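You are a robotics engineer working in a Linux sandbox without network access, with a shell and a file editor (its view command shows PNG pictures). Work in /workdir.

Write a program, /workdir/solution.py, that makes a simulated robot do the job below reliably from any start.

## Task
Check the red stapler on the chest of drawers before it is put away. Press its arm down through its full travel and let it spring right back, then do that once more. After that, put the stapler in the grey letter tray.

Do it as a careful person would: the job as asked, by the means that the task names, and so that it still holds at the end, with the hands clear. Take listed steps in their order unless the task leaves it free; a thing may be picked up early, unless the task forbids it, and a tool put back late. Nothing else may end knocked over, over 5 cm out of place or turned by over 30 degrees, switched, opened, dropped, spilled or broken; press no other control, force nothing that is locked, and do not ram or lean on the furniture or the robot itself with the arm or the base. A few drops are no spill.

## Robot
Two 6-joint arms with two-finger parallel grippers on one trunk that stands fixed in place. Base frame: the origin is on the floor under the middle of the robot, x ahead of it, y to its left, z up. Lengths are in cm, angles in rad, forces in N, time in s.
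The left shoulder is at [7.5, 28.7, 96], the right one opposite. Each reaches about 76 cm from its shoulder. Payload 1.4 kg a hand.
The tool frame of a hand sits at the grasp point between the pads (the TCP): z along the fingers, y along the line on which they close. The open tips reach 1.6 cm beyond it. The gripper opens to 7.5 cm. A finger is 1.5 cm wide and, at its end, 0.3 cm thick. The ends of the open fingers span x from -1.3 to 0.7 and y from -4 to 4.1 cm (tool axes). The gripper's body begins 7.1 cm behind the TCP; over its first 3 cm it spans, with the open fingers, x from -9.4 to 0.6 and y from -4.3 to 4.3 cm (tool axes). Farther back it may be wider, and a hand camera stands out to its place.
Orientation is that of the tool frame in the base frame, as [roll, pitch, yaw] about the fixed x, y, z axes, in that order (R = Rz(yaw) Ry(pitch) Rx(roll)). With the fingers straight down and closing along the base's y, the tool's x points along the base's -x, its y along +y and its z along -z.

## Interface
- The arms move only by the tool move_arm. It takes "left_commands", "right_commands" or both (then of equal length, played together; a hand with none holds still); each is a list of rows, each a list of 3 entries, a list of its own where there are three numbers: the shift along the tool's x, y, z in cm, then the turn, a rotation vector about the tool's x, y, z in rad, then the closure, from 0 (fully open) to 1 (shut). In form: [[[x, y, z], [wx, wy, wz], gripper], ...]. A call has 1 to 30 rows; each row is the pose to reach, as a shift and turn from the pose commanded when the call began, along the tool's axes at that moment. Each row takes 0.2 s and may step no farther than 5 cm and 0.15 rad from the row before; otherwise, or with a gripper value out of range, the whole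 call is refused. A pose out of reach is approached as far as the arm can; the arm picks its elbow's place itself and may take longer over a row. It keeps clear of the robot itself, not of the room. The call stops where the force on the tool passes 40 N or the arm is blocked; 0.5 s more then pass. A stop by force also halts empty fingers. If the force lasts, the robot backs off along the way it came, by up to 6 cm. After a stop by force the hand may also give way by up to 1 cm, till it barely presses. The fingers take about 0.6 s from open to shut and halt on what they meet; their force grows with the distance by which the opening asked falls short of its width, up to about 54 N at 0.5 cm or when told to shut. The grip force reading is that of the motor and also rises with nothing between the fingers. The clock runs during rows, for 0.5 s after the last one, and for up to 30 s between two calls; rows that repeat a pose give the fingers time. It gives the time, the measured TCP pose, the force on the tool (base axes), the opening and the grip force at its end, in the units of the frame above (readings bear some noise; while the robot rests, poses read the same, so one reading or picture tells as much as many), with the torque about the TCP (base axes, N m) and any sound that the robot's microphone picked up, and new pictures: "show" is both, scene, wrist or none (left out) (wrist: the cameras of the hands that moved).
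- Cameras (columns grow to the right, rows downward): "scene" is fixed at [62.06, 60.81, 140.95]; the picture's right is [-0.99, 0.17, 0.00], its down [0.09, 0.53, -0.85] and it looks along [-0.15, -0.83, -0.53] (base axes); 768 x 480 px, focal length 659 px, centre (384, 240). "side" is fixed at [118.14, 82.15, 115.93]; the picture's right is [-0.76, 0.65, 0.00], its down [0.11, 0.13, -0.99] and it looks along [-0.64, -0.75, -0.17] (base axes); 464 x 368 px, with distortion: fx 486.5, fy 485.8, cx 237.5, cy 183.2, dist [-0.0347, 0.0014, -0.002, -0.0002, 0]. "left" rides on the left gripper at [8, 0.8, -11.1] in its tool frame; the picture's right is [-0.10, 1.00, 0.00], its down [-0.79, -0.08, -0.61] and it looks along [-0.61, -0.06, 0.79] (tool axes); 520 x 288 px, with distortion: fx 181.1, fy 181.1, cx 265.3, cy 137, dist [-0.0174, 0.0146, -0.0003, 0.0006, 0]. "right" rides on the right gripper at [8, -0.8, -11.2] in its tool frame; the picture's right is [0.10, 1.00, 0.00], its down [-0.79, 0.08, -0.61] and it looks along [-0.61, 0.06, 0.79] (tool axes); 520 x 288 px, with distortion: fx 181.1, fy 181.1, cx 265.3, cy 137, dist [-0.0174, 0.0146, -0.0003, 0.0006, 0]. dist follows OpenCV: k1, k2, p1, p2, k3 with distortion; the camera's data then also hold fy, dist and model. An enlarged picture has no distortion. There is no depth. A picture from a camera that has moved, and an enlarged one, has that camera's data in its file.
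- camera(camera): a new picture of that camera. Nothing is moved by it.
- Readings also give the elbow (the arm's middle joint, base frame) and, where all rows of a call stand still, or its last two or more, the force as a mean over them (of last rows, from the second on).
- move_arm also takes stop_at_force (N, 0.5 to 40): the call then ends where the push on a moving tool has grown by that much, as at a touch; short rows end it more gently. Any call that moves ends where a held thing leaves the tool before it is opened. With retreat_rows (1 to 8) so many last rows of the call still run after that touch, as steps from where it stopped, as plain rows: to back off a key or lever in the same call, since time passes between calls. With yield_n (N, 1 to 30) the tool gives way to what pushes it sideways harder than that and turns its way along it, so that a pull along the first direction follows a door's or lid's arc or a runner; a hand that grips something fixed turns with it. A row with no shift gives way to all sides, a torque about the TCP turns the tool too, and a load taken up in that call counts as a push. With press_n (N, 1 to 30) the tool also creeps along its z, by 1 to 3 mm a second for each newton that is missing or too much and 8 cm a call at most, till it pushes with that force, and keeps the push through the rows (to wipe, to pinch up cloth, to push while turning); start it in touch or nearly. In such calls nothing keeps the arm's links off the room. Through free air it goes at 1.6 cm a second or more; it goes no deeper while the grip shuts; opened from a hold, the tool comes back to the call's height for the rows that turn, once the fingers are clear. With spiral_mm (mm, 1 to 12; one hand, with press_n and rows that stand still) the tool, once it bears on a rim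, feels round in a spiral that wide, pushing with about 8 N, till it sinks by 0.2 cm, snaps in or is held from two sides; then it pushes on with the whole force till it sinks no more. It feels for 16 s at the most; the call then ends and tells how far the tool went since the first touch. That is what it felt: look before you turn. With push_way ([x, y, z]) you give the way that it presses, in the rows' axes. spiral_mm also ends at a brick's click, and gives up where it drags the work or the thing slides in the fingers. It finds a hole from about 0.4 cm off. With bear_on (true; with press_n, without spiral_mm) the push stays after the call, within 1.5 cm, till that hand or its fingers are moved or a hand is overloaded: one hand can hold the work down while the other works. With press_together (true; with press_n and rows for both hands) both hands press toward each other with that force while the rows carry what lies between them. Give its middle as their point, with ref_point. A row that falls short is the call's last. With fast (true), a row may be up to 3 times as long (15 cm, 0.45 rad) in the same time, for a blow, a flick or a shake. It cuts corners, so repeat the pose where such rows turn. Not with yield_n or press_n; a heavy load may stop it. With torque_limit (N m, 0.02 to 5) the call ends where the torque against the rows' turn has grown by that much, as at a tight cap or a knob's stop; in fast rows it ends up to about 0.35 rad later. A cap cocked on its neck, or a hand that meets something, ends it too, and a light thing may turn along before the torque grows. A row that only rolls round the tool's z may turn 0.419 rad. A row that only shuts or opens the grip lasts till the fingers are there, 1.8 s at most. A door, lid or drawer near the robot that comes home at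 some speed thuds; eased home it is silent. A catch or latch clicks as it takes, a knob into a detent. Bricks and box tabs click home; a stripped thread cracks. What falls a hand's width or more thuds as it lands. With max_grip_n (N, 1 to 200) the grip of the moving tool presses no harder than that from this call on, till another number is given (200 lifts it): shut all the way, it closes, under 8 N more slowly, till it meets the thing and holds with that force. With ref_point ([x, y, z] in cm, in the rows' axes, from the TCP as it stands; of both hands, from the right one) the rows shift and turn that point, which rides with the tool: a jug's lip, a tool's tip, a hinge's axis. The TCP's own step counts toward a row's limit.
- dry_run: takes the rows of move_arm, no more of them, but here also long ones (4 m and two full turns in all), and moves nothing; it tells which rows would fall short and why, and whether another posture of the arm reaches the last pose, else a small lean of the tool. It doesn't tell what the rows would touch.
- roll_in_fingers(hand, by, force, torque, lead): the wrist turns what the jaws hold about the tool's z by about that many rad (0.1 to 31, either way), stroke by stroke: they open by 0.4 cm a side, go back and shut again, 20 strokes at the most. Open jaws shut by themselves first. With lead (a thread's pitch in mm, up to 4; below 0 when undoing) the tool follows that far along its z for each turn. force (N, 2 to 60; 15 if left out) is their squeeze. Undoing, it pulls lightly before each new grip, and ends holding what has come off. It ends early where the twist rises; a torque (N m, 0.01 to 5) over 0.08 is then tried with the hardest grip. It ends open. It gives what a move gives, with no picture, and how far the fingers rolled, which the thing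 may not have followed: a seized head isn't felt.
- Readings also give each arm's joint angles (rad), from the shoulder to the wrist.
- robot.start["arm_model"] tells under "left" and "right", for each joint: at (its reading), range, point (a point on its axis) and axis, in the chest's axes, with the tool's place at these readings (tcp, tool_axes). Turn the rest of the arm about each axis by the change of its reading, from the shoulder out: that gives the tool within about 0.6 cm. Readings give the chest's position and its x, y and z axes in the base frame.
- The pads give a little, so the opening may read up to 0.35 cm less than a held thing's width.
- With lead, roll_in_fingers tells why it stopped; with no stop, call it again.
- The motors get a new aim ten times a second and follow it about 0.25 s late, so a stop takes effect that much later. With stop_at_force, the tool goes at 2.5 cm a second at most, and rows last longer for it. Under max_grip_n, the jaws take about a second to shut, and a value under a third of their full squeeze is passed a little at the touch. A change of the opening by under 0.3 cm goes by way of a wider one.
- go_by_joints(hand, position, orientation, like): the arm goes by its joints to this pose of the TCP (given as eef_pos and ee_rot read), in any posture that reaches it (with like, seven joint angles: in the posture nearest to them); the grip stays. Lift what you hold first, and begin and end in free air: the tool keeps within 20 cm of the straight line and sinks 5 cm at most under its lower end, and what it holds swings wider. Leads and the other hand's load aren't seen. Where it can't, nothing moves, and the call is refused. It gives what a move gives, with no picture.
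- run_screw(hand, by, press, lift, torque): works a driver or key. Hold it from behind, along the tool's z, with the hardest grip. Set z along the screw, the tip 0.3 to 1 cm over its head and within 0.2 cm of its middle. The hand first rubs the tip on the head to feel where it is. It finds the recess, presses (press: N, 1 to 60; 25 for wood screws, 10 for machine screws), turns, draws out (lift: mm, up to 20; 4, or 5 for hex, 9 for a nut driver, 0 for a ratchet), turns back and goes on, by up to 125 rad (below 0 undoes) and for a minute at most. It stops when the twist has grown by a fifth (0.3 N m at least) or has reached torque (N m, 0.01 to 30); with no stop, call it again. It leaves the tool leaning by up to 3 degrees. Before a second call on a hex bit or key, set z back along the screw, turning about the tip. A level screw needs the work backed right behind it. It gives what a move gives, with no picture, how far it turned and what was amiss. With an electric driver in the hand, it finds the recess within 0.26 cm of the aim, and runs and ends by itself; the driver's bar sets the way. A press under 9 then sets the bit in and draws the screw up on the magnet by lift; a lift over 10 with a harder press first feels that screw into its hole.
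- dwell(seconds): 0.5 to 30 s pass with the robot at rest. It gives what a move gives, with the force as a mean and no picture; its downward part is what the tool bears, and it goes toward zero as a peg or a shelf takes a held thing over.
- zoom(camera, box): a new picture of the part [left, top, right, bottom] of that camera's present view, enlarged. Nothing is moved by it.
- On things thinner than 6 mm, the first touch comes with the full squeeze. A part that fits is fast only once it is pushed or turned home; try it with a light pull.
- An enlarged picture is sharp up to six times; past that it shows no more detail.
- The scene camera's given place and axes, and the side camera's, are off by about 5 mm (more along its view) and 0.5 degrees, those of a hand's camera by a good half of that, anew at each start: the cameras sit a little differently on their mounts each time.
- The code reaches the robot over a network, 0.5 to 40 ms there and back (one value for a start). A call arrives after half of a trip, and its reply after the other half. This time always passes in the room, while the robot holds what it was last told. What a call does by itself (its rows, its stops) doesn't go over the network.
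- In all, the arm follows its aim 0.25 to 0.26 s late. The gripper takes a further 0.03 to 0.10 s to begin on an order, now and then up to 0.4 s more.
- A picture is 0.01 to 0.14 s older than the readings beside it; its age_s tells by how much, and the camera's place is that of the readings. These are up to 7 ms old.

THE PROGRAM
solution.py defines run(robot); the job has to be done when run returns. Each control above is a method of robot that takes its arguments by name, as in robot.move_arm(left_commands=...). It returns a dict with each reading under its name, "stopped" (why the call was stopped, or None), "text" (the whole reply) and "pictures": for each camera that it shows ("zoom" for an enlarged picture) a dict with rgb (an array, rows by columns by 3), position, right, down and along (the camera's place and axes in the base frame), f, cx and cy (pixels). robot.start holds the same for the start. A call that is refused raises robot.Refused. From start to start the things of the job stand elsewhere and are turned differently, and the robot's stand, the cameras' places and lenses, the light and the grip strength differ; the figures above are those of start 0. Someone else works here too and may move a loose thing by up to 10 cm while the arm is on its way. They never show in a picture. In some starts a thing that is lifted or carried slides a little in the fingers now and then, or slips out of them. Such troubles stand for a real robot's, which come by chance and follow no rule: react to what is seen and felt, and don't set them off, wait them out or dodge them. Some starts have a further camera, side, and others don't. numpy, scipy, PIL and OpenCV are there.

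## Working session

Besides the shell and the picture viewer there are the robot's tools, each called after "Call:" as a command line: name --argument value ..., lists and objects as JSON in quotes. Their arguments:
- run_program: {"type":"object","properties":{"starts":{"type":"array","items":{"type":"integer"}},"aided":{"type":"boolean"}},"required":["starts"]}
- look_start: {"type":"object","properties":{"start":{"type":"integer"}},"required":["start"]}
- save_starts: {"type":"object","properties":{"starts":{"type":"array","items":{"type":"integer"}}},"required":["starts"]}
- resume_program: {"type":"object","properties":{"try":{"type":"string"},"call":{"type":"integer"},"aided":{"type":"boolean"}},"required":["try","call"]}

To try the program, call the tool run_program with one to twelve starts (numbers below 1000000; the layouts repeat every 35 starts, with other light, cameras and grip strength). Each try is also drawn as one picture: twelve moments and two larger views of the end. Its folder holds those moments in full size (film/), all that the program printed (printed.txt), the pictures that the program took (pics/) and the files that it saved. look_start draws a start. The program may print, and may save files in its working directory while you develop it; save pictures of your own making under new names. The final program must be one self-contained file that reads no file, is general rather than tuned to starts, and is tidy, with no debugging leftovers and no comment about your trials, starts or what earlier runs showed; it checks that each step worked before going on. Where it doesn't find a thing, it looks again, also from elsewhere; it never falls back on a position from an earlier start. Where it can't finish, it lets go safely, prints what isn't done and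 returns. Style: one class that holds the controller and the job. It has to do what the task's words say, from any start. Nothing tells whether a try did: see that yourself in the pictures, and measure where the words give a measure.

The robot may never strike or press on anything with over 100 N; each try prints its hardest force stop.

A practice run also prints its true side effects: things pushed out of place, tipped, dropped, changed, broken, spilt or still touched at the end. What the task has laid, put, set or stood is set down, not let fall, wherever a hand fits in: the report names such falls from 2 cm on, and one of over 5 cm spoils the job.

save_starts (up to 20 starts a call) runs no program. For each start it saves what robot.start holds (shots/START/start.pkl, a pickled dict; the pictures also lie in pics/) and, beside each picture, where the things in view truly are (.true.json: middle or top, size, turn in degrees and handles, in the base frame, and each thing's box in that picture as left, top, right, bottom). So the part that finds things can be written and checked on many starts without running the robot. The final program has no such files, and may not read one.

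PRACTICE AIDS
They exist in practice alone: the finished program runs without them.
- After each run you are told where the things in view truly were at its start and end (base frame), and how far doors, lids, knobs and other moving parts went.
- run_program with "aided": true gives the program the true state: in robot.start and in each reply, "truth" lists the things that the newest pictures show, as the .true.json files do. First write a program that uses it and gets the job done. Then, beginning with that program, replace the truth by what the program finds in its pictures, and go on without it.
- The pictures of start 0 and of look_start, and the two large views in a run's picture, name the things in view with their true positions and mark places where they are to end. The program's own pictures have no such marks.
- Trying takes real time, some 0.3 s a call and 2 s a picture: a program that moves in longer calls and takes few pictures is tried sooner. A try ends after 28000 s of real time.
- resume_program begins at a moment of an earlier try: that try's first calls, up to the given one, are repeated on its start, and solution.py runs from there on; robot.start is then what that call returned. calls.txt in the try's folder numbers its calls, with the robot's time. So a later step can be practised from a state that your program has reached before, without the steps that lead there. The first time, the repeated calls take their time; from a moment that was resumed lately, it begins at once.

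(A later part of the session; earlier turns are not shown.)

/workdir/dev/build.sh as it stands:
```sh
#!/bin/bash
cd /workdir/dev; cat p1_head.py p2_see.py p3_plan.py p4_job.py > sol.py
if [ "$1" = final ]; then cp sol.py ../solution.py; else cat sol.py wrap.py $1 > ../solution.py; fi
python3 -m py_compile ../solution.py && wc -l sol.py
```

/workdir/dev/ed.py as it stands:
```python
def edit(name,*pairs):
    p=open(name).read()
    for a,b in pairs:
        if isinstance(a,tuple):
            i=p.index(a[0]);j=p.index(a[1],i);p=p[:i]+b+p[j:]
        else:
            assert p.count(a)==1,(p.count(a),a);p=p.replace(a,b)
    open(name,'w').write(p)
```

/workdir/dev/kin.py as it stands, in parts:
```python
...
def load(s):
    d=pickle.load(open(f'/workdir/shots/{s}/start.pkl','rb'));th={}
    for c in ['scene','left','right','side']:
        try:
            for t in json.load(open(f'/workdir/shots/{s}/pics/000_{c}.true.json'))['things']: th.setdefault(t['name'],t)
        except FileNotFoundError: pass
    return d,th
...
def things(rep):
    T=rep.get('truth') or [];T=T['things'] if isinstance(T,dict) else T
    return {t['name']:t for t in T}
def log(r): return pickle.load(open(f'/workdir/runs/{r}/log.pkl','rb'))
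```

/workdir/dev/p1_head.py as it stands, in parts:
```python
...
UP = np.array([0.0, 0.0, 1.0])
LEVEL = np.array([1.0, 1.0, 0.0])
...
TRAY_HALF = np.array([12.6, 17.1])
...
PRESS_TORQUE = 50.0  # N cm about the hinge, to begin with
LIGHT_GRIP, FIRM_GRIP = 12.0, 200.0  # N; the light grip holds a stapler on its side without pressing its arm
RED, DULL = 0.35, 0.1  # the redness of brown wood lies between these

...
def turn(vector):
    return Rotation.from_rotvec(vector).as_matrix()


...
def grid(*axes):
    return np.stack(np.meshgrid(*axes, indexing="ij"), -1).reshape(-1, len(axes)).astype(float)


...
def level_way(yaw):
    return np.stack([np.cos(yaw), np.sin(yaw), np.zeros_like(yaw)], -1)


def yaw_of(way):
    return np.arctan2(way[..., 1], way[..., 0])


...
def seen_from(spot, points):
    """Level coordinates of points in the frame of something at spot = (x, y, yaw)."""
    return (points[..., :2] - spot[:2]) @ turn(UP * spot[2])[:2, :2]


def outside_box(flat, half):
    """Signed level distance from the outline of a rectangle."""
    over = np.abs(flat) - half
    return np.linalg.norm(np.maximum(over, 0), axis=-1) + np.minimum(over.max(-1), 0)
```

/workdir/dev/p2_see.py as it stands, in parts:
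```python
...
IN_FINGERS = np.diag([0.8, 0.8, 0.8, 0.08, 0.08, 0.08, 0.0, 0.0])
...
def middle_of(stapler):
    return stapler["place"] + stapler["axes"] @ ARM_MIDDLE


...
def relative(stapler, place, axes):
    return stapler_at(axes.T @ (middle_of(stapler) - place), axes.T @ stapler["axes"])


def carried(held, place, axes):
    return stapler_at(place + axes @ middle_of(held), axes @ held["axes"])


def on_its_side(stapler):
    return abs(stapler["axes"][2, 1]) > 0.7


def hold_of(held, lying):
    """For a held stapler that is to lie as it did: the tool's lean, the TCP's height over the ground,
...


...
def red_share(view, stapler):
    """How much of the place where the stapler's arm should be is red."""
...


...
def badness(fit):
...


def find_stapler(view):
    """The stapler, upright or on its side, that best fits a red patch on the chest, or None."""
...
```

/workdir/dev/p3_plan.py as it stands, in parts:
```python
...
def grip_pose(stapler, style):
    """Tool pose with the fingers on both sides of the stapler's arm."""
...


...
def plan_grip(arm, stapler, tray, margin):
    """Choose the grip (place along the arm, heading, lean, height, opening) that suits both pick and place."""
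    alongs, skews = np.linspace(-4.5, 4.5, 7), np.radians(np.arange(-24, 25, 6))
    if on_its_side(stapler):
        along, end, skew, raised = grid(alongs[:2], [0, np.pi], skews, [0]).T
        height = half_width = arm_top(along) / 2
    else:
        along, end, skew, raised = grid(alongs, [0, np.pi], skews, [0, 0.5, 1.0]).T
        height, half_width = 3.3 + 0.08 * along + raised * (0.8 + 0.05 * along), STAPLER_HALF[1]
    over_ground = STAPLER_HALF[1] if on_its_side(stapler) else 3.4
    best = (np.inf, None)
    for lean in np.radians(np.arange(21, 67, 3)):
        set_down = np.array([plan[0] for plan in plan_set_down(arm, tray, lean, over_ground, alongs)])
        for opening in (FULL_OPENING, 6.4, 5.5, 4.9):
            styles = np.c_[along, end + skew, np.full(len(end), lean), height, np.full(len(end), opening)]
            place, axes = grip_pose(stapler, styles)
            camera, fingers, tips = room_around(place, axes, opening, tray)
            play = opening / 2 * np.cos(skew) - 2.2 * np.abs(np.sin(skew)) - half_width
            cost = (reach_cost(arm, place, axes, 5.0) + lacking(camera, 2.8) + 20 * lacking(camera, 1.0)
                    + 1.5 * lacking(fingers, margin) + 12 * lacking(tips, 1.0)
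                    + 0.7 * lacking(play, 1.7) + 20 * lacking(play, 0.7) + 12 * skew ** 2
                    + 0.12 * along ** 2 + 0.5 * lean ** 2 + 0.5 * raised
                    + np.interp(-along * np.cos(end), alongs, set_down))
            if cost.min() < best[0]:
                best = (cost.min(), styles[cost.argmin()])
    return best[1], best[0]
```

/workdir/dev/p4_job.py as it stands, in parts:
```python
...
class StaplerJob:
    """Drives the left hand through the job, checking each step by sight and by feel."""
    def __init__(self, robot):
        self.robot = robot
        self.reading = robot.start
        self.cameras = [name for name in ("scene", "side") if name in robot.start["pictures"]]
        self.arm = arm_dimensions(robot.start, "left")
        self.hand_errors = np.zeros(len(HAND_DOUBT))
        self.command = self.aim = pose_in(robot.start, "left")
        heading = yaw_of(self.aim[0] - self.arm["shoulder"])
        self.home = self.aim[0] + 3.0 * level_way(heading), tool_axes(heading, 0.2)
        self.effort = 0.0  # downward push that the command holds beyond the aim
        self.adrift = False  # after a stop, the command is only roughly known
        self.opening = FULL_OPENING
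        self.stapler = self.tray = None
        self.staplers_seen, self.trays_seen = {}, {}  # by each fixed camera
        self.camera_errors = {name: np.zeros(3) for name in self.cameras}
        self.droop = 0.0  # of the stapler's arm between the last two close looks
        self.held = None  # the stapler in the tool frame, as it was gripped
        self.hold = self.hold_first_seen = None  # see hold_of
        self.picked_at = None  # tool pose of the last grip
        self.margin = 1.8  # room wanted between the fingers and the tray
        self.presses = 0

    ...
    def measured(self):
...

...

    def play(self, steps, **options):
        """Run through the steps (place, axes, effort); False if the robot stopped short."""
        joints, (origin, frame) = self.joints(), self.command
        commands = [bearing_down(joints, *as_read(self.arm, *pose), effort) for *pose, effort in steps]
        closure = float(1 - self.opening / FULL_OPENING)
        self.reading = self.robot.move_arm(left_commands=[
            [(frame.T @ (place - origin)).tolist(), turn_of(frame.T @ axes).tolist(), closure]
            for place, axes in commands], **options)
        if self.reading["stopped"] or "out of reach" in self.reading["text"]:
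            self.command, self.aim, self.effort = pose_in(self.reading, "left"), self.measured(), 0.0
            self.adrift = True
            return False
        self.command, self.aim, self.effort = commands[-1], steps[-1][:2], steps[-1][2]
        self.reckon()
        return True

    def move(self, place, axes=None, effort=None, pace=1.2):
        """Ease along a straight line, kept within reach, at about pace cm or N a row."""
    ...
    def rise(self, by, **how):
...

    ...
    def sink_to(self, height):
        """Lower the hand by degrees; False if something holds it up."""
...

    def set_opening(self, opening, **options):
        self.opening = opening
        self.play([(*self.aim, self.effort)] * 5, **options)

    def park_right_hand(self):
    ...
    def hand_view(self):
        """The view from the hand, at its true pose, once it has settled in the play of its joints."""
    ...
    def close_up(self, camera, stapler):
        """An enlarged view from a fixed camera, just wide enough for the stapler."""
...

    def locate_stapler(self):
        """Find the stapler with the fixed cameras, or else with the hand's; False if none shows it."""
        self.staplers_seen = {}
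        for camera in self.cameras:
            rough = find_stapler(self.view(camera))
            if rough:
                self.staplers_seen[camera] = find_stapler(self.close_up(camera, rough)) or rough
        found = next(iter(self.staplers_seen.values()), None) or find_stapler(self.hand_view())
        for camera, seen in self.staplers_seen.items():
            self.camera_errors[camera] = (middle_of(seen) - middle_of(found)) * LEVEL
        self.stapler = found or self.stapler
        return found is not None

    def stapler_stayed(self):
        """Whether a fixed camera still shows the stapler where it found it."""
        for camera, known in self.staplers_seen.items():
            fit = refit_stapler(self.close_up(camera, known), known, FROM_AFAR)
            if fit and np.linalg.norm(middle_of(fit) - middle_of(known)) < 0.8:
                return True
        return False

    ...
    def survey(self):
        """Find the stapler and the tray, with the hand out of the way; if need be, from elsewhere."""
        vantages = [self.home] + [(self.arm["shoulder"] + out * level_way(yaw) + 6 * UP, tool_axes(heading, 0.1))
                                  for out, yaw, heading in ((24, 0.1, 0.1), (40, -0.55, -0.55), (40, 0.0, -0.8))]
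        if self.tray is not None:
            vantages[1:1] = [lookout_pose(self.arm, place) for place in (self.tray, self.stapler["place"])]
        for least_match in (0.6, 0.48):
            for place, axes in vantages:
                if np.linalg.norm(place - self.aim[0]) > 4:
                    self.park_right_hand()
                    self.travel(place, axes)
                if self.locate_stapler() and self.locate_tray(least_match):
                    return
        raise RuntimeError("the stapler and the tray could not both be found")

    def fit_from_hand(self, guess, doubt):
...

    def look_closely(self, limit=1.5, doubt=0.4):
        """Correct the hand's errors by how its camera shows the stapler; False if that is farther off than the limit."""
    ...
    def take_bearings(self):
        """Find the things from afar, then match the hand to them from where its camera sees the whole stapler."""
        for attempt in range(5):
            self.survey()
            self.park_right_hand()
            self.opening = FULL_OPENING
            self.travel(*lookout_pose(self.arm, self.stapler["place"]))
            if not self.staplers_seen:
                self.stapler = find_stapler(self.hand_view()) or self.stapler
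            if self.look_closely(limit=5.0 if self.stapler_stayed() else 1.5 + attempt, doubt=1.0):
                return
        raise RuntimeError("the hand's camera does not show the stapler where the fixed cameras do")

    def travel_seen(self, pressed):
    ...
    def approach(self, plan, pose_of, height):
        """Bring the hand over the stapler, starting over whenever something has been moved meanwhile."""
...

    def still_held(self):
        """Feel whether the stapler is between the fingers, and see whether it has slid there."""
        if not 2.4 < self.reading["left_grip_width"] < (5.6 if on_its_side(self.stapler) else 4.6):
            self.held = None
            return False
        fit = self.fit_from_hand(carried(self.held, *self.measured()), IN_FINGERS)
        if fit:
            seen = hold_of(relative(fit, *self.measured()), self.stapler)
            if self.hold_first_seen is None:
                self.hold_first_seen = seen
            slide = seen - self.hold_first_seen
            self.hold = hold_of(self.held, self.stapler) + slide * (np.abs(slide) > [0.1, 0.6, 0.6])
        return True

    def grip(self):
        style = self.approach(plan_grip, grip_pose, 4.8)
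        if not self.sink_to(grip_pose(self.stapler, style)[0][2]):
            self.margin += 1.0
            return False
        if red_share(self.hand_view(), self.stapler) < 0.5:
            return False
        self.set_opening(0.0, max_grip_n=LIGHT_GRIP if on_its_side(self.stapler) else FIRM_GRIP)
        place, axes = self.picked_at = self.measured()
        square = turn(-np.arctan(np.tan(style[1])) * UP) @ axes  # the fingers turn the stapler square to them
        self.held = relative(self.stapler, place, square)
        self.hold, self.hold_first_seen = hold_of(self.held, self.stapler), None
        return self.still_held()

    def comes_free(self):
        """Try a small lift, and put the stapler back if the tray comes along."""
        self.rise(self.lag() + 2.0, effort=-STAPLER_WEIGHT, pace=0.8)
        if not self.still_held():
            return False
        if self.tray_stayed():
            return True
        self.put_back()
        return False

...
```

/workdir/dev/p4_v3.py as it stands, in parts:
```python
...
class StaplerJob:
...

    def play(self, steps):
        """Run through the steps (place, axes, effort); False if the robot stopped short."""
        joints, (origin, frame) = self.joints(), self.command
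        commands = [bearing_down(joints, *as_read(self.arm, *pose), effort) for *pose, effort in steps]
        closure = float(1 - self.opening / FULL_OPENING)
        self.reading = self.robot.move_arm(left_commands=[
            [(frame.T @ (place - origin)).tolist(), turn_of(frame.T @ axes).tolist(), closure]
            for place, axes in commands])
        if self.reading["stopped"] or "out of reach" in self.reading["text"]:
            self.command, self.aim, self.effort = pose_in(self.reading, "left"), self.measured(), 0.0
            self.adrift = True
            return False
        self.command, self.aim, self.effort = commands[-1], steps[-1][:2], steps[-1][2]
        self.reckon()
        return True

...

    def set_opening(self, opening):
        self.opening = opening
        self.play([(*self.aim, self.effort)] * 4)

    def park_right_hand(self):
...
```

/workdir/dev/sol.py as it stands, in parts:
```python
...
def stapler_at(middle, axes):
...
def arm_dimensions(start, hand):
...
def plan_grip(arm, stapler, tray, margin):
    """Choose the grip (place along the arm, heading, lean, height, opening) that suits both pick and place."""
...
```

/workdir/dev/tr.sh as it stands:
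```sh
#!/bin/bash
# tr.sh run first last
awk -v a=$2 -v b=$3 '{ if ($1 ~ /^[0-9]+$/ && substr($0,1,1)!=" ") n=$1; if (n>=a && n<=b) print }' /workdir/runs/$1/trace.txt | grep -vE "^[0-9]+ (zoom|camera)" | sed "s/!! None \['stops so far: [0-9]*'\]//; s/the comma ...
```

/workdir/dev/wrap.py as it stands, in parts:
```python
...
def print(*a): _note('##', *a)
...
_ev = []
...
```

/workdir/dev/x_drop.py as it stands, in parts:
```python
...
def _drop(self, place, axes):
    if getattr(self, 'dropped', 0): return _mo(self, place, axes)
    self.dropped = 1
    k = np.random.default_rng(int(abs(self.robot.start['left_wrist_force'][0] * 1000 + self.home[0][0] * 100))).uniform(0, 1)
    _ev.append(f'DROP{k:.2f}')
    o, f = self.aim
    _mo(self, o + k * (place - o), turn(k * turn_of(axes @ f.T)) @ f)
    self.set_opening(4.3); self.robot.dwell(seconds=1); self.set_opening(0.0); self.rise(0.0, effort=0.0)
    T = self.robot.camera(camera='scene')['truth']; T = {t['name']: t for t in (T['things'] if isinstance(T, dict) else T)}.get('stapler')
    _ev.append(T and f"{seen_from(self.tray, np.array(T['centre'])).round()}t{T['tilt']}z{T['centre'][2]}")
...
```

View /workdir/pics/a.png

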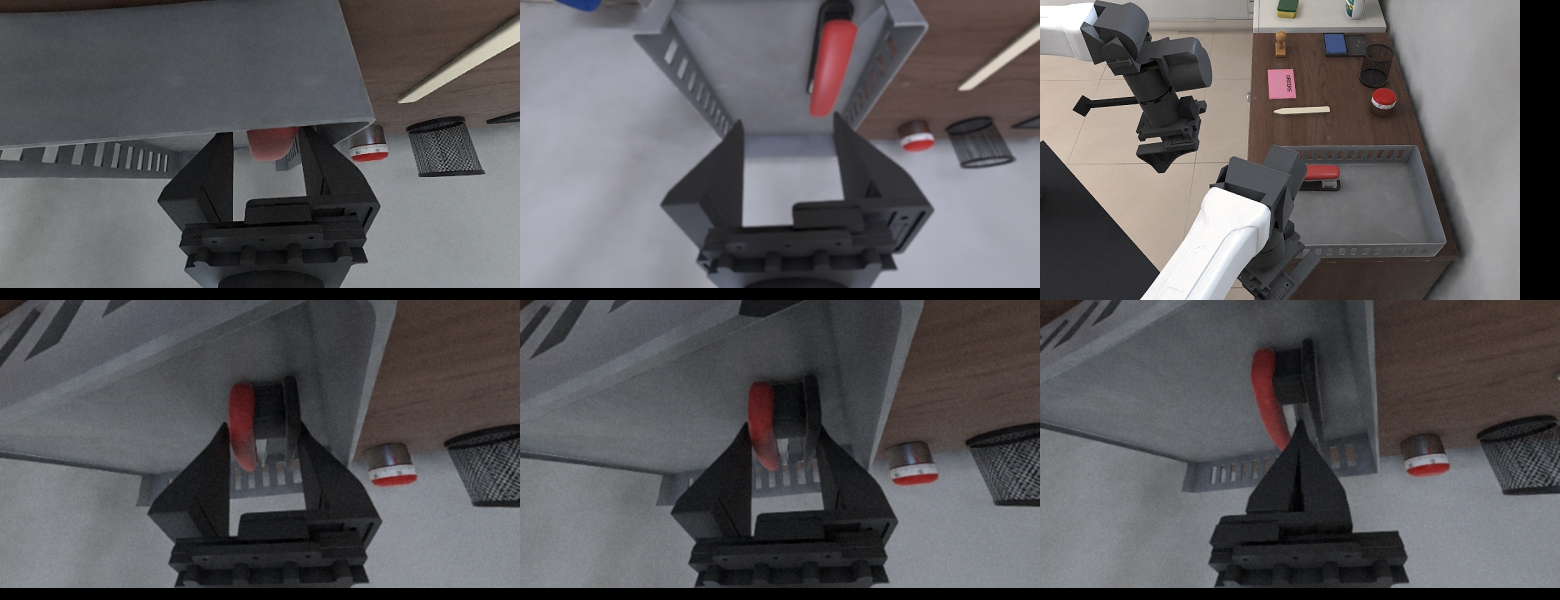

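```bash
cd /workdir/dev && ./tr.sh 023_start6 34 56 175 | grep -vE "look_closely|travel|unsteady"; for a in "023_start3 46" "023_start16 145" "023_start22 103"; do set -- $a; ./tr.sh $1 $(($2-6)) $2 170 | grep -E "^[0-9]|still_held True"; done; ./tr.sh 023_start16 215 236 170 | grep -E "^[0-9]|still_held True"
```

```text
   red_share 0.97
35 37.6 set_opening<grip [65.91  4.05 84.19] e [ 0.13 -0.17  1.09] E0.0 Fz 2.6 w 3.52 T[65.1, 4.9, 81.6] y-32.0 t1 z80.0 a0.2
   hand [64.12  4.67 83.9 ] d[-0.41 -0.36 -0.3 ] [ 0.6 -2.6 -4.4] c14 e0.72 f0.94 v0.59
   > still_held True [ 0.91  4.19 -1.7 ]
   > grip True 
40 42.1 comes_free [65.83  4.1  85.74] e [ 0.05 -0.12 -0.45] E-2.3 Fz -3.0 w 3.52 T[64.9, 5.0, 82.9] y-32.0 t1 z81.1 a-0.0
   hand [64.17  4.91 85.38] d[-0.28 -0.17 -0.43] [ 0.2 -3.  -2.5] c13 e0.79 f0.96 v0.59
   > still_held True [ 0.91  4.19 -1.7 ]
46 46.9 lift_clear<carry [64.52  4.64 94.44] e [ 0.31 -0.2  -0.76] E-2.3 Fz -0.9 w 3.5 T[63.7, 5.6, 91.4] y-34.0 t2 z89.6 a-0.0
   hand [62.76  5.64 92.85] d[-0.45  0.05 -1.66] [ -1.5 -10.8  -3.3] c15 e0.79 f0.95 v0.61
   > still_held True [ 1.05  5.79 -1.7 ]
51 50.6 lift_clear<carry [63.06  5.25 95.94] e [ 0.07 -0.07 -0.86] E-2.3 Fz -4.0 w 3.5 T[62.2, 6.2, 93.0] y-34.0 t2 z91.2 a-0.0
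   hand [61.24  6.26 94.48] d[-0.44  0.04 -1.53] [ -1.9 -10.5  -3.1] c15 e0.80 f0.95 v0.61
   > still_held True [ 1.05  5.72 -1.7 ]
56 55.5 move_over<_drop [58.21 -7.8  97.19] e [0.03 0.4  0.38] E-2.3 Fz -3.8 w 3.5 T[58.2, -6.5, 93.9] y-39.0 t8 z91.3 a-0.0
40 46.0 comes_free [67.56  9.05 85.63] e [ 0.17 -0.06  0.11] E-2.3 Fz -3.0 w 3.55 T[67.5, 9.2, 83.5] y137.0 t1 z81.7 a-0.0
   > still_held True [ 0.85  3.52 -0.03]
46 51.5 lift_clear<carry [65.7   9.52 94.94] e [ 0.77 -0.26  0.91] E-2.3 Fz -0.6 w 0.0 T[70.2, 5.5, 81.6] y141.0 t0 z80.0 a-0.0 !! stopped in row 10 (left hand): the held
139 141.4 comes_free [51.46 -8.93 84.51] e [-0.09 -0.02 -0.81] E-2.3 Fz -5.0 w 3.46 T[53.3, -7.6, 83.0] y133.0 t2 z81.1 a-0.0
   > still_held True [0.7  3.33 1.03]
145 146.6 lift_clear<carry [52.36 -9.51 95.21] e [ 0.94 -0.72  1.07] E-2.3 Fz -2.1 w 0.0 T[56.8, -11.1, 82.0] y134.0 t0 z80.4 a-0.0 !! stopped in row 10 (left hand): the 
97 103.5 comes_free [55.98 -5.85 84.65] e [-0.04  0.06 -0.51] E-2.3 Fz -2.6 w 3.45 T[57.1, -6.4, 83.3] y143.0 t2 z81.5 a-0.0
   > still_held True [0.69 3.15 1.32]
103 108.5 lift_clear<carry [55.09 -5.26 94.6 ] e [ 1.01 -0.74  0.55] E-2.3 Fz -1.0 w 0.0 T[59.3, -7.7, 82.0] y146.0 t0 z80.4 a-0.0 !! stopped in row 10 (left hand): the h
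215 219.6 lift_clear<carry [53.8  -6.99 93.95] e [ 0.31  0.07 -0.84] E-2.3 Fz -0.5 w 3.38 T[55.5, -10.4, 91.8] y132.0 t3 z89.9 a-0.0
   > still_held True [0.64 3.48 2.71]
220 223.3 move_over<_drop [ 50.71 -10.28  93.78] e [ 0.1   0.33 -0.99] E-2.3 Fz -2.9 w 3.4 T[52.2, -14.0, 91.3] y126.0 t7 z88.9 a-0.0
   > still_held True [0.64 3.48 2.71]
226 228.6 carry [ 51.33 -10.91  86.65] e [-0.02  0.37  0.78] E-2.3 Fz 0.0 w 3.4 T[52.6, -14.6, 84.3] y125.0 t7 z81.8 a-0.0
   > still_held True [0.79 3.48 2.71]
232 233.5 rest_on<carry [ 51.48 -11.13  84.57] e [0.02 0.23 0.69] E0.0 Fz 2.6 w 3.4 T[52.6, -14.8, 82.6] y125.0 t5 z80.3 a1.9
233 234.6 rest_on<carry [ 51.39 -11.16  84.18] e [-0.09  0.22  0.3 ] E0.9 Fz 2.6 w 3.4 T[52.6, -14.8, 82.4] y125.0 t4 z80.3 a3.7
234 235.7 rest_on<carry [ 51.38 -11.09  83.99] e [-0.09  0.28  0.09] E1.8 Fz 2.3 w 3.4 T[52.6, -14.8, 82.3] y125.0 t3 z80.3 a4.7
235 238.3 set_opening<let_go [ 51.44 -11.07  84.11] e [-0.03  0.3   0.2 ] E1.8 Fz 0.5 w 6.1 T[52.6, -14.7, 82.0] y126.0 t0 z80.4 a-0.0
236 241.4 let_go [ 51.72 -11.22  93.24] e [0.25 0.15 0.24] E0.0 Fz 1.7 w 6.1 T[52.6, -14.7, 82.0] y126.0 t0 z80.4 a-0.0
```

```bash
cd /workdir/dev && python3 - <<'E'
from ed import edit
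edit('p1_head.py',(("LIGHT_GRIP, FIRM_GRIP","RED, DULL"),""))
edit('p3_plan.py',
 ("grid(alongs[:2], [0, np.pi], skews, [0]).T","grid(alongs[2:], [0, np.pi], skews, [0]).T"))
edit('p4_job.py',
 ("    def play(self, steps, **options):","    def play(self, steps):"),
 ("            for place, axes in commands], **options)","            for place, axes in commands])"),
 ("""    def set_opening(self, opening, **options):
        self.opening = opening
        self.play([(*self.aim, self.effort)] * 5, **options)
""","""    def set_opening(self, opening):
        self.opening = opening
        self.play([(*self.aim, self.effort)] * 4)
"""),
 ("self.set_opening(0.0, max_grip_n=LIGHT_GRIP if on_its_side(self.stapler) else FIRM_GRIP)","self.set_opening(0.0)"),
 ("""        self.held = None  # the stapler in the tool frame, as it was gripped
        self.hold = self.hold_first_seen = None  # see hold_of
""","""        self.held = None  # the stapler in the tool frame, as seen when it was gripped
        self.hold = self.first_hold = None  # see hold_of
"""),
 (("    def locate_stapler(self):","    def stapler_stayed"),'''    def locate_stapler(self, cameras):
        """Find the stapler with these fixed cameras, or else with the hand's; False if none shows it."""
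        fits = {}
        for camera in cameras:
            rough = find_stapler(self.view(camera))
            if rough:
                fits[camera] = find_stapler(self.close_up(camera, rough)) or rough
        self.staplers_seen = {camera: fit for camera, fit in fits.items() if badness(fit) < 36} or fits
        found = next(iter(self.staplers_seen.values()), None) or find_stapler(self.hand_view())
        for camera, seen in self.staplers_seen.items():
            self.camera_errors[camera] = (middle_of(seen) - middle_of(found)) * LEVEL
        self.stapler = found or self.stapler
        return found is not None

'''),
 ("if self.locate_stapler() and","if self.locate_stapler(self.cameras) and"),
 (("            if not self.staplers_seen:\n                self.stapler = find","                return\n        raise RuntimeError(\"the hand's camera does"),'''            if attempt > 2 or not self.staplers_seen:
                self.locate_stapler([])
            if self.look_closely(limit=5.0 if self.stapler_stayed() else 1.5 + 1.5 * attempt, doubt=1.0):
'''),
 (("    def still_held(self):","    def comes_free"),'''    def seen_in_fingers(self, held):
        """Bring the stapler's pose in the tool frame up to date, if the hand's camera shows enough of it."""
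        fit = self.fit_from_hand(carried(held, *self.measured()), IN_FINGERS)
        return relative(fit, *self.measured()) if fit else held

    def feels_held(self):
        if not 2.4 < self.reading["left_grip_width"] < (5.4 if on_its_side(self.stapler) else 4.6):
            self.held = None
        return self.held is not None

    def still_held(self):
        """See whether the stapler has slid in the fingers, and feel whether it is still between them."""
        slide = hold_of(self.seen_in_fingers(self.held), self.stapler) - hold_of(self.held, self.stapler)
        self.hold = self.first_hold + slide * np.any(np.abs(slide) > [0.12, 0.8, 0.8])
        return self.feels_held()

    def between_fingers(self):
        """Whether the stapler still shows between the open fingers, unless the tray's wall hides it."""
        view = self.hand_view()
        outside = outside_box(seen_from(self.tray, np.array([view["position"], self.stapler["place"]])), TRAY_HALF) > 0
        return outside[0] != outside[1] or red_share(view, self.stapler) > 0.5

    def grip(self):
        style = self.approach(plan_grip, grip_pose, 4.8)
        if not self.sink_to(grip_pose(self.stapler, style)[0][2]):
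            self.margin += 1.0
            return False
        if not self.between_fingers():
            return False
        self.set_opening(0.0)
        place, axes = self.picked_at = self.measured()
        square = turn(-np.arctan(np.tan(style[1])) * UP) @ axes  # the fingers turn the stapler square to them
        held = relative(self.stapler, place, square)
        self.hold = self.first_hold = hold_of(held, self.stapler)
        self.held = self.seen_in_fingers(held)
        return self.feels_held()

'''))
E
cat > x_tip.py <<'E'

# ==== practice only: skip the presses, tip the stapler over once
StaplerJob.press_twice = lambda s: None
_cf = StaplerJob.comes_free
def _tip(self):
    if getattr(self, 'dropped', 0): return _cf(self)
    self.dropped = 1
    self.rise(9.0)
    o, f = self.aim; away = (o - np.r_[self.tray[:2], 0]) * LEVEL; side = self.stapler['axes'][:, 1] * np.sign(self.stapler['axes'][:, 1] @ away)
    back = -level_way(yaw_of(o - self.arm['shoulder']))
    f = turn(np.cross(UP, side) * 0.8) @ f
    self.move(o + 4 * side + 4 * back, f); self.rise(-5.5)
    self.set_opening(7.5); self.rise(5.0); self.held = None
    T = self.robot.camera(camera='scene')['truth']; T = {t['name']: t for t in (T['things'] if isinstance(T, dict) else T)}.get('stapler')
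    _ev.append(T and f"TIP{seen_from(self.tray, np.array(T['centre'])).round()}t{T['tilt']}z{T['centre'][2]}")
    return False
StaplerJob.comes_free = _tip
E
./build.sh x_tip.py; grep -h "far \[" ../runs/019_*/trace.txt ../runs/020_*/trace.txt | grep -oE " b[0-9]+" | sort -k1.3n | uniq -c | tr '\n' ' '
```

```text
1094 sol.py
      1  b2       4  b3       2  b4       1  b5       4  b6      10  b7       8  b8       7  b9       6  b10       4  b11       3  b12       5  b13       5  b14       1  b15       3  b16       5  b17       2  b18       3  b19       5  b20       4  b21       2  b22       4  b23       5  b24       1  b25       3  b26       2  b27       1  b28       1  b29       1  b33       1  b35       1  b40       1  b43       1  b46       1  b49       1  b51       1  b54 
```

Call:
run_program --starts '[35,36,40,43,46,63]' --aided true

```text
start 35: the program ran to its end; ended at 135 s after 126 calls; force stops 0; side effects: none; picture: runs/024_start35/film.png
truly, at the start (base frame, cm): stapler arm middle [65.8, 1.5, 84.1], turned to -0.0 degrees (shut 0.0, open 9.0); stapler middle [65.9, 1.4, 81.6], turned 150.0 degrees; tray top [45.5, -8.5, 80.4], turned -132.0 degrees; letter tray middle [45.5, -8.5, 83.2], turned -132.0 degrees; cream paper creaser middle [65.5, 11.3, 80.3], turned 138.0 degrees
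truly, at the end (base frame, cm): stapler arm middle [48.7, -9.6, 84.5], turned to -0.0 degrees (shut 0.0, open 9.0); stapler middle [48.8, -9.7, 82.0], turned 137.0 degrees; tray top [45.5, -8.5, 80.4], turned -132.0 degrees; letter tray middle [45.5, -8.5, 83.2], turned -132.0 degrees; cream paper creaser middle [65.5, 11.3, 80.3], turned 138.0 degrees
truly, parts that move: stapler arm turns from 0 (shut) to 9 (open) degrees: -0 at the start, -0 to 0.3 on the way, -0 at the end; top chest drawer slides from 0 (shut) to 343 (open) mm: 0 at the start, 0 to 0 on the way, 0 at the end; dial turns from 0 (shut) to 355 (open) degrees: 0 at the start, 0 to 0 on the way, 0 at the end; second chest drawer slides from 0 (shut) to 343 (open) mm: 0 at the start, 0 to 0 on the way, 0 at the end
## Done r0.95 TIP[-22.   4.]t0z81.6 r0.92 h3.4/39

start 36: the program ran to its end; ended at 122 s after 119 calls; force stops 0; side effects: none; picture: runs/024_start36/film.png
truly, at the start (base frame, cm): stapler arm middle [63.0, 10.5, 84.1], turned to -0.0 degrees (shut 0.0, open 9.0); stapler middle [62.9, 10.6, 81.6], turned -47.0 degrees; tray top [46.4, -4.1, 80.4], turned 69.0 degrees; letter tray middle [46.4, -4.1, 83.2], turned 69.0 degrees; cream paper creaser middle [68.5, 17.1, 80.3], turned 138.0 degrees
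truly, at the end (base frame, cm): stapler arm middle [45.8, -3.2, 84.5], turned to -0.0 degrees (shut 0.0, open 9.0); stapler middle [45.7, -3.1, 82.0], turned -40.0 degrees; tray top [46.5, -4.2, 80.4], turned 69.0 degrees; letter tray middle [46.5, -4.2, 83.2], turned 69.0 degrees; cream paper creaser middle [68.5, 17.1, 80.3], turned 138.0 degrees
truly, parts that move: stapler arm turns from 0 (shut) to 9 (open) degrees: -0 at the start, -0 to 0.2 on the way, -0 at the end; dial turns from 0 (shut) to 355 (open) degrees: 0 at the start, 0 to 0 on the way, 0 at the end; top chest drawer slides from 0 (shut) to 343 (open) mm: 0 at the start, 0 to 0 on the way, 0 at the end; second chest drawer slides from 0 (shut) to 343 (open) mm: 0 at the start, 0 to 0 on the way, 0 at the end
## Done r0.81 TIP[-19.   0.]t0z81.6 r0.94 h3.3/31

start 40: the program ran to its end; ended at 136 s after 121 calls; force stops 0; side effects: none; picture: runs/024_start40/film.png
truly, at the start (base frame, cm): stapler arm middle [62.7, 5.2, 84.1], turned to -0.0 degrees (shut 0.0, open 9.0); stapler middle [62.8, 5.1, 81.6], turned 140.0 degrees; tray top [51.7, -12.1, 80.4], turned -130.0 degrees; letter tray middle [51.7, -12.1, 83.2], turned -130.0 degrees
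truly, at the end (base frame, cm): stapler arm middle [54.9, -13.0, 84.5], turned to -0.0 degrees (shut 0.0, open 9.0); stapler middle [55.0, -13.1, 82.0], turned 139.0 degrees; tray top [51.7, -12.1, 80.4], turned -130.0 degrees; letter tray middle [51.7, -12.1, 83.2], turned -130.0 degrees
truly, parts that move: stapler arm turns from 0 (shut) to 9 (open) degrees: -0 at the start, -0 to 0.8 on the way, -0 at the end; top chest drawer slides from 0 (shut) to 343 (open) mm: 0 at the start, 0 to 0 on the way, 0 at the end; dial turns from 0 (shut) to 355 (open) degrees: 0 at the start, 0 to 0 on the way, 0 at the end; second chest drawer slides from 0 (shut) to 343 (open) mm: 0 at the start, 0 to 0 on the way, 0 at the end
## Done ~ r0.90 TIP[-22.  -6.]t0z81.6 r0.92 h3.4/49

start 43: the program ran to its end; ended at 146 s after 122 calls; force stops 0; side effects: none; picture: runs/024_start43/film.png
truly, at the start (base frame, cm): stapler arm middle [66.3, 7.9, 84.1], turned to -0.0 degrees (shut 0.0, open 9.0); stapler middle [66.3, 8.0, 81.6], turned -69.0 degrees; tray top [56.9, -14.5, 80.4], turned -135.0 degrees; letter tray middle [56.9, -14.5, 83.2], turned -135.0 degrees
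truly, at the end (base frame, cm): stapler arm middle [50.4, -12.2, 84.5], turned to -0.0 degrees (shut 0.0, open 9.0); stapler middle [50.3, -12.1, 82.0], turned -42.0 degrees; tray top [56.6, -15.9, 80.4], turned -133.0 degrees; letter tray middle [56.6, -15.9, 83.2], turned -133.0 degrees
truly, parts that move: stapler arm turns from 0 (shut) to 9 (open) degrees: -0 at the start, -0 to 0.1 on the way, -0 at the end; top chest drawer slides from 0 (shut) to 343 (open) mm: 0 at the start, 0 to 0 on the way, 0 at the end; dial turns from 0 (shut) to 355 (open) degrees: 0 at the start, 0 to 0 on the way, 0 at the end; second chest drawer slides from 0 (shut) to 343 (open) mm: 0 at the start, 0 to 0 on the way, 0 at the end
## Done r0.74 TIP[-14. -24.]t0z81.6 r0.84 h3.6/43

start 46: the program ran to its end; ended at 253 s after 229 calls; force stops 0; side effects: none; picture: runs/024_start46/film.png
truly, at the start (base frame, cm): stapler arm middle [66.3, 0.2, 84.1], turned to -0.0 degrees (shut 0.0, open 9.0); stapler middle [66.4, 0.2, 81.6], turned 174.0 degrees; tray top [51.8, -14.6, 80.4], turned -135.0 degrees; letter tray middle [51.8, -14.6, 83.2], turned -135.0 degrees
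truly, at the end (base frame, cm): stapler arm middle [52.9, -16.8, 84.5], turned to -0.0 degrees (shut 0.0, open 9.0); stapler middle [53.0, -17.0, 82.0], turned 120.0 degrees; tray top [51.8, -14.7, 80.4], turned -135.0 degrees; letter tray middle [51.8, -14.7, 83.2], turned -135.0 degrees
truly, parts that move: stapler arm turns from 0 (shut) to 9 (open) degrees: -0 at the start, -0 to 1.3 on the way, -0 at the end; top chest drawer slides from 0 (shut) to 343 (open) mm: 0 at the start, 0 to 0 on the way, 0 at the end; dial turns from 0 (shut) to 355 (open) degrees: 0 at the start, 0 to 0 on the way, 0 at the end; second chest drawer slides from 0 (shut) to 343 (open) mm: 0 at the start, 0 to 0 on the way, 0 at the end
## Done r0.96 TIP[-21.  -0.]t0z81.6 r0.93 h3.4/51 still_held@99 r0.63 h3.5/52 still_held@152 r0.68 h3.4/52 STOP@41 STOP@95 STOP@148

start 63: the program ran to its end; ended at 158 s after 143 calls; force stops 0; side effects: stapler on the floor; picture: runs/024_start63/film.png
truly, at the start (base frame, cm): stapler arm middle [55.2, 10.8, 84.1], turned to -0.0 degrees (shut 0.0, open 9.0); stapler middle [55.1, 10.7, 81.6], turned 37.0 degrees; tray top [54.9, -16.4, 80.4], turned -46.0 degrees; letter tray middle [54.9, -16.4, 83.2], turned -46.0 degrees; cream paper creaser middle [67.6, 13.4, 80.3], turned 138.0 degrees
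truly, at the end (base frame, cm): stapler arm middle [27.9, 47.8, 1.8], turned to -0.0 degrees (shut 0.0, open 9.0); stapler middle [27.1, 45.4, 1.9], turned -16.0 degrees; tray top [54.9, -16.4, 80.4], turned -46.0 degrees; letter tray middle [54.9, -16.4, 83.2], turned -46.0 degrees; cream paper creaser middle [67.6, 13.4, 80.3], turned 138.0 degrees
truly, parts that move: stapler arm turns from 0 (shut) to 9 (open) degrees: -0 at the start, -0 to 0.5 on the way, -0 at the end; top chest drawer slides from 0 (shut) to 343 (open) mm: 0 at the start, 0 to 0 on the way, 0 at the end; dial turns from 0 (shut) to 355 (open) degrees: 0 at the start, 0 to 0 on the way, 0 at the end; second chest drawer slides from 0 (shut) to 343 (open) mm: 0 at the start, 0 to 0 on the way, 0 at the end
## Stopped, because the stapler and the tray could not both be found. Not done: 2 of the two presses, and setting the stapler down in the letter tray. r0.74 TIP[-64.  22.]t104z2.5 locate_stapler@55 locate_stapler@63 locate_stapler@72 locate_stapler@80 locate_stapler@87 locate_stapler@94 locate_stapler@102 locate_stapler@110 locate_stapler@119 locate_stapler@127 locate_stapler@134 locate_stapler@141 STOP@88 STOP@135
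```

```bash
cd /workdir/dev && ./tr.sh 024_start46 80 99 215 | grep -vE "look_closely|travel|unsteady"; ./tr.sh 024_start46 116 152 215 | grep -E "^[0-9]|choose" | grep -v travel; ./tr.sh 024_start46 188 206 170 | grep -E "^[0-9]"
```

```text
   red_share 0.93
84 97.5 set_opening<grip [66.36  0.48 83.39] e [ 0.02 -0.18  0.86] E0.0 Fz 2.2 w 3.56 T[67.2, 0.9, 81.6] y149.0 t0 z80.0 a0.0
   hand [66.49  0.87 84.03] d[ 0.11  0.52 -0.17] [0.2 0.3 2.8] c4 e0.99 f0.97 v0.66
   > grip True 
89 102.1 comes_free<_tip [66.33  0.55 85.16] e [-0.01 -0.11 -0.23] E-2.3 Fz -2.4 w 3.53 T[67.1, 1.0, 83.2] y149.0 t1 z81.4 a-0.0
   hand [66.5   0.94 85.79] d[-0.01  0.02 -0.01] [-0.1  0.1 -0.2] c4 e0.98 f0.97 v0.66
   > still_held True [0.89 3.39 0.09]
95 106.9 lift_clear<carry [64.92  1.08 95.07] e [ 1.32 -0.82  1.15] E-2.3 Fz -2.2 w 0.0 T[68.7, -0.1, 81.6] y143.0 t0 z80.0 a-0.0 !! stopped in row 10 (left hand): the held thing left the tool; 
   hand None
   > still_held False False
   > choose [-3.    0.    0.89  3.38  7.5 ] 
125 144.9 line_up<hover [65.77  1.52 89.26] e [-0.12 -0.06  1.07] E0.0 Fz 1.9 w 7.47 T[68.7, -0.1, 81.6] y143.0 t0 z80.0 a-0.0
131 149.1 sink_to<grip [65.97  1.31 86.56] e [ 0.05 -0.15  1.04] E0.0 Fz 3.3 w 7.47 T[68.7, -0.1, 81.6] y143.0 t0 z80.0 a-0.0
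132 151.1 sink_to<grip [65.94  1.34 83.72] e [ 0.07 -0.14  1.  ] E0.0 Fz 2.0 w 7.47 T[68.7, -0.1, 81.6] y143.0 t0 z80.0 a-0.0
137 154.9 set_opening<grip [65.79  1.27 83.46] e [-0.03 -0.23  0.74] E0.0 Fz 1.4 w 3.47 T[68.8, 0.0, 81.6] y142.0 t0 z80.0 a-0.0
142 159.6 comes_free<_tip [65.57  1.46 84.66] e [-0.25 -0.04 -0.8 ] E-2.3 Fz -3.8 w 3.47 T[68.5, 0.2, 82.5] y142.0 t2 z80.7 a-0.0
148 163.9 lift_clear<carry [66.26  1.08 93.67] e [ 3.03 -1.54 -1.16] E-2.3 Fz -2.2 w 0.0 T[68.3, 0.4, 81.6] y143.0 t0 z80.0 a-0.0 !! stopped in row 8 (left hand): the held thing left the tool; 
190 211.9 set_opening<grip [66.5   0.89 83.36] e [ 0.01 -0.3   0.9 ] E0.0 Fz 0.9 w 3.5 T[68.3, 0.5, 81.6] y143.0 t1 z80.0 a0.0
195 216.4 comes_free<_tip [66.39  1.03 85.05] e [-0.09 -0.16 -0.31] E-2.3 Fz -3.5 w 3.5 T[68.2, 0.7, 83.1] y143.0 t2 z81.3 a-0.0
201 221.3 lift_clear<carry [63.7   2.24 93.23] e [ 0.12 -0.2  -1.06] E-2.3 Fz -1.6 w 3.5 T[65.4, 1.8, 91.2] y143.0 t3 z89.3 a-0.0
206 227.2 move_over<carry [ 51.91 -15.78  94.9 ] e [0.27 0.34 0.57] E-2.3 Fz -3.8 w 3.5 T[53.2, -16.6, 93.0] y120.0 t1 z91.3 a-0.0
```

```bash
cd /workdir/dev && ls ../runs | grep -E "start(3|7|16|22|17|25|11)$" | tr '\n' ' '; python3 - <<'E'
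from kin import *
import os
for r in sorted(os.listdir('/workdir/runs')):
    if r.split('start')[1] not in('3','7','16','22','17','25') or int(r[:3])>18: continue
    try: L=log(r)
    except Exception: continue
    print(r,[(l[2]['time'],things(l[2])['stapler']['foot_top_z'][0]) for l in L if l[0]=='move_arm' and 3<l[2]['left_grip_width']<4 and 'stapler' in things(l[2])][:6])
E
cat > ../solution.py <<'E'
import numpy as np
from scipy.spatial.transform import Rotation
def run(robot):
    R = Rotation.from_euler('xyz', robot.start['left_ee_rot']).as_matrix()
    for k in range(6):
        r = robot.move_arm(left_commands=[[(R.T @ np.array([-0.45, 0.15, 1.7]) * s).tolist(), [0, 0, 0], 1] for s in (.1, .3, .5, .7, .9, 1)])
        T = r['truth']; T = T['things'] if isinstance(T, dict) else T; t = [t for t in T if t['name'] == 'stapler']
        print(r['time'], r['left_eef_pos'], r['left_grip_width'], r['left_gripper_force'], t and (t[0]['centre'], t[0]['tilt']), r['stopped'])
        if r['left_grip_width'] < 1: break
E
```

```text
004_start16 006_start22 007_start22 007_start25 008_start22 009_start11 009_start16 009_start22 009_start25 012_start16 012_start25 012_start3 012_start7 019_start17 020_start25 021_start11 021_start3 021_start7 022_start7 023_start16 023_start22 023_start3 004_start16 []
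006_start22 []
007_start22 []
007_start25 [(47.5, 80.0), (50.7, 86.2), (55.0, 87.3), (58.1, 80.4), (59.3, 80.4), (60.4, 80.4)]
008_start22 []
009_start16 []
009_start22 [(53.7, 80.0), (57.4, 89.9), (60.8, 89.1), (64.4, 82.8), (67.5, 80.4), (68.6, 80.4)]
009_start25 [(84.0, 80.0), (87.6, 88.6), (91.0, 88.3), (94.1, 87.1), (96.5, 90.6), (97.7, 90.6)]
012_start16 [(62.0, 80.0), (64.5, 80.2), (67.2, 89.7), (70.9, 90.7), (74.0, 81.7), (76.7, 80.4)]
012_start25 [(46.0, 80.0), (48.5, 80.3), (51.2, 89.4), (55.9, 90.7), (59.0, 82.7), (61.6, 80.4)]
012_start3 [(47.3, 80.0), (49.6, 80.2), (52.3, 91.6), (56.7, 91.7), (59.7, 82.0), (62.3, 80.4)]
012_start7 [(47.8, 80.0), (50.2, 80.4), (52.8, 90.5), (57.2, 91.1), (60.4, 82.7), (63.0, 80.4)]
```

Call:
resume_program --try "023_start3" --call 40 --aided true

```text
start 3: the program ran to its end; ended at 55 s after 5 calls; force stops 0; side effects: stapler was dropped, not set down; stapler was let fall 6 cm into its place; picture: runs/025_start3/film.png
truly, at the start (base frame, cm): stapler arm middle [67.8, 9.4, 84.1], turned to -0.0 degrees (shut 0.0, open 9.0); stapler middle [67.9, 9.3, 81.6], turned 133.0 degrees; tray top [50.3, -8.2, 80.4], turned -39.0 degrees; letter tray middle [50.3, -8.2, 83.2], turned -39.0 degrees
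truly, at the end (base frame, cm): stapler arm middle [68.7, 6.8, 84.1], turned to -0.0 degrees (shut 0.0, open 9.0); stapler middle [68.8, 6.7, 81.6], turned 139.0 degrees; tray top [50.3, -8.2, 80.4], turned -39.0 degrees; cream paper creaser middle [73.3, 19.1, 80.3], turned 138.0 degrees; dial middle [82.7, -2.1, 84.8], turned to 0.0 degrees (shut 0.0, open 355.0); kitchen timer middle [82.7, -2.1, 81.7], turned -135.0 degrees; letter tray middle [50.3, -8.2, 83.2], turned -39.0 degrees; top chest drawer middle [66.4, 9.9, 67.9], slid to 0.0 (shut 0.0, open 34.3); pen pot middle [91.9, 7.1, 84.9], turned 135.0 degrees; index card middle [77.6, 31.0, 80.1], turned -133.0 degrees; ink pad middle [99.0, 22.6, 80.8], turned -135.0 degrees; rubber stamp middle [88.2, 41.6, 83.9], turned -135.0 degrees; second chest drawer middle [66.4, 10.0, 51.5], slid to 0.0 (shut 0.0, open 34.3)
truly, parts that move: stapler arm turns from 0 (shut) to 9 (open) degrees: -0 at the start, -0 to 0.4 on the way, -0 at the end; top chest drawer slides from 0 (shut) to 343 (open) mm: 0 at the start, 0 to 0 on the way, 0 at the end; dial turns from 0 (shut) to 355 (open) degrees: 0 at the start, 0 to 0 on the way, 0 at the end; second chest drawer slides from 0 (shut) to 343 (open) mm: 0 at the start, 0 to 0 on the way, 0 at the end
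47.7 [67.23, 8.99, 88.11] 3.55 51.6 ([67.1, 9.3, 84.2], 2) None
49.4 [66.71, 9.17, 89.86] 3.55 51.1 ([66.6, 9.5, 86.0], 2) None
51.1 [66.25, 9.3, 91.39] 3.55 51.1 ([66.1, 9.6, 87.5], 2) None
52.8 [65.58, 9.54, 92.81] 3.55 51.0 ([65.4, 9.8, 88.9], 3) None
55.1 [65.7, 9.4, 96.74] 0.0 41.3 ([68.8, 6.7, 81.6], 0) stopped in row 6 (left hand): the held thing left the tool; the commanded pose is now the measured one
```

```bash
cd /workdir/dev && python3 - <<'E'
from kin import *
from sol import *
np.set_printoptions(precision=2,suppress=True,linewidth=200)
d,th=load(3);arm=arm_dimensions(d,'left');t=th['letter tray'];tray=np.r_[t['centre'][:2],np.radians(t['yaw'])]
print(sorted(round(np.linalg.norm(np.array(load(s)[1]['stapler']['centre'][:2])-arm['shoulder'][:2])) for s in range(35)))
for dy in (0,30,60,90):
    out=[]
    for r in (62,66,69,72,75,78):
        h=-0.25;st=stapler_at(arm['shoulder']*LEVEL+r*level_way(h)+84.2*UP,turn(UP*(h+np.radians(dy))))
        s,c=plan_grip(arm,st,tray,1.8);out.append(f"{r}:{c:.0f}(a{s[0]:.1f} l{np.degrees(s[2]):.0f})")
    print(dy,*out)
E
sed -i 's/side) \* 0.8)/side) * 1.2)/; s/self.rise(-5.5)/self.rise(-4.5)/; s/4 \* side + 4 \* back/3 * side + 3 * back/' x_tip.py; sed -i 's/        for _ in range(6):\n            set_down/XX/' p4_job.py; ./build.sh x_tip.py
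```

```text
[53, 54, 54, 55, 56, 56, 57, 57, 57, 58, 59, 59, 60, 60, 60, 60, 60, 60, 61, 61, 61, 62, 62, 62, 63, 64, 64, 65, 66, 66, 66, 67, 68, 69, 69]
0 62:1(a0.0 l48) 66:1(a0.0 l51) 69:2(a-3.0 l51) 72:6(a-4.5 l54) 75:35(a-4.5 l60) 78:243(a-4.5 l63)
30 62:3(a1.5 l48) 66:3(a0.0 l51) 69:5(a-1.5 l54) 72:10(a-4.5 l54) 75:61(a-4.5 l60) 78:357(a-4.5 l66)
60 62:5(a-1.5 l51) 66:14(a-4.5 l54) 69:56(a-4.5 l60) 72:341(a-4.5 l63) 75:935(a-4.5 l66) 78:2047(a-4.5 l66)
90 62:250(a-4.5 l63) 66:1084(a4.5 l66) 69:2285(a4.5 l66) 72:3985(a-4.5 l66) 75:6193(a-4.5 l66) 78:8916(a-4.5 l66)
1094 sol.py
```

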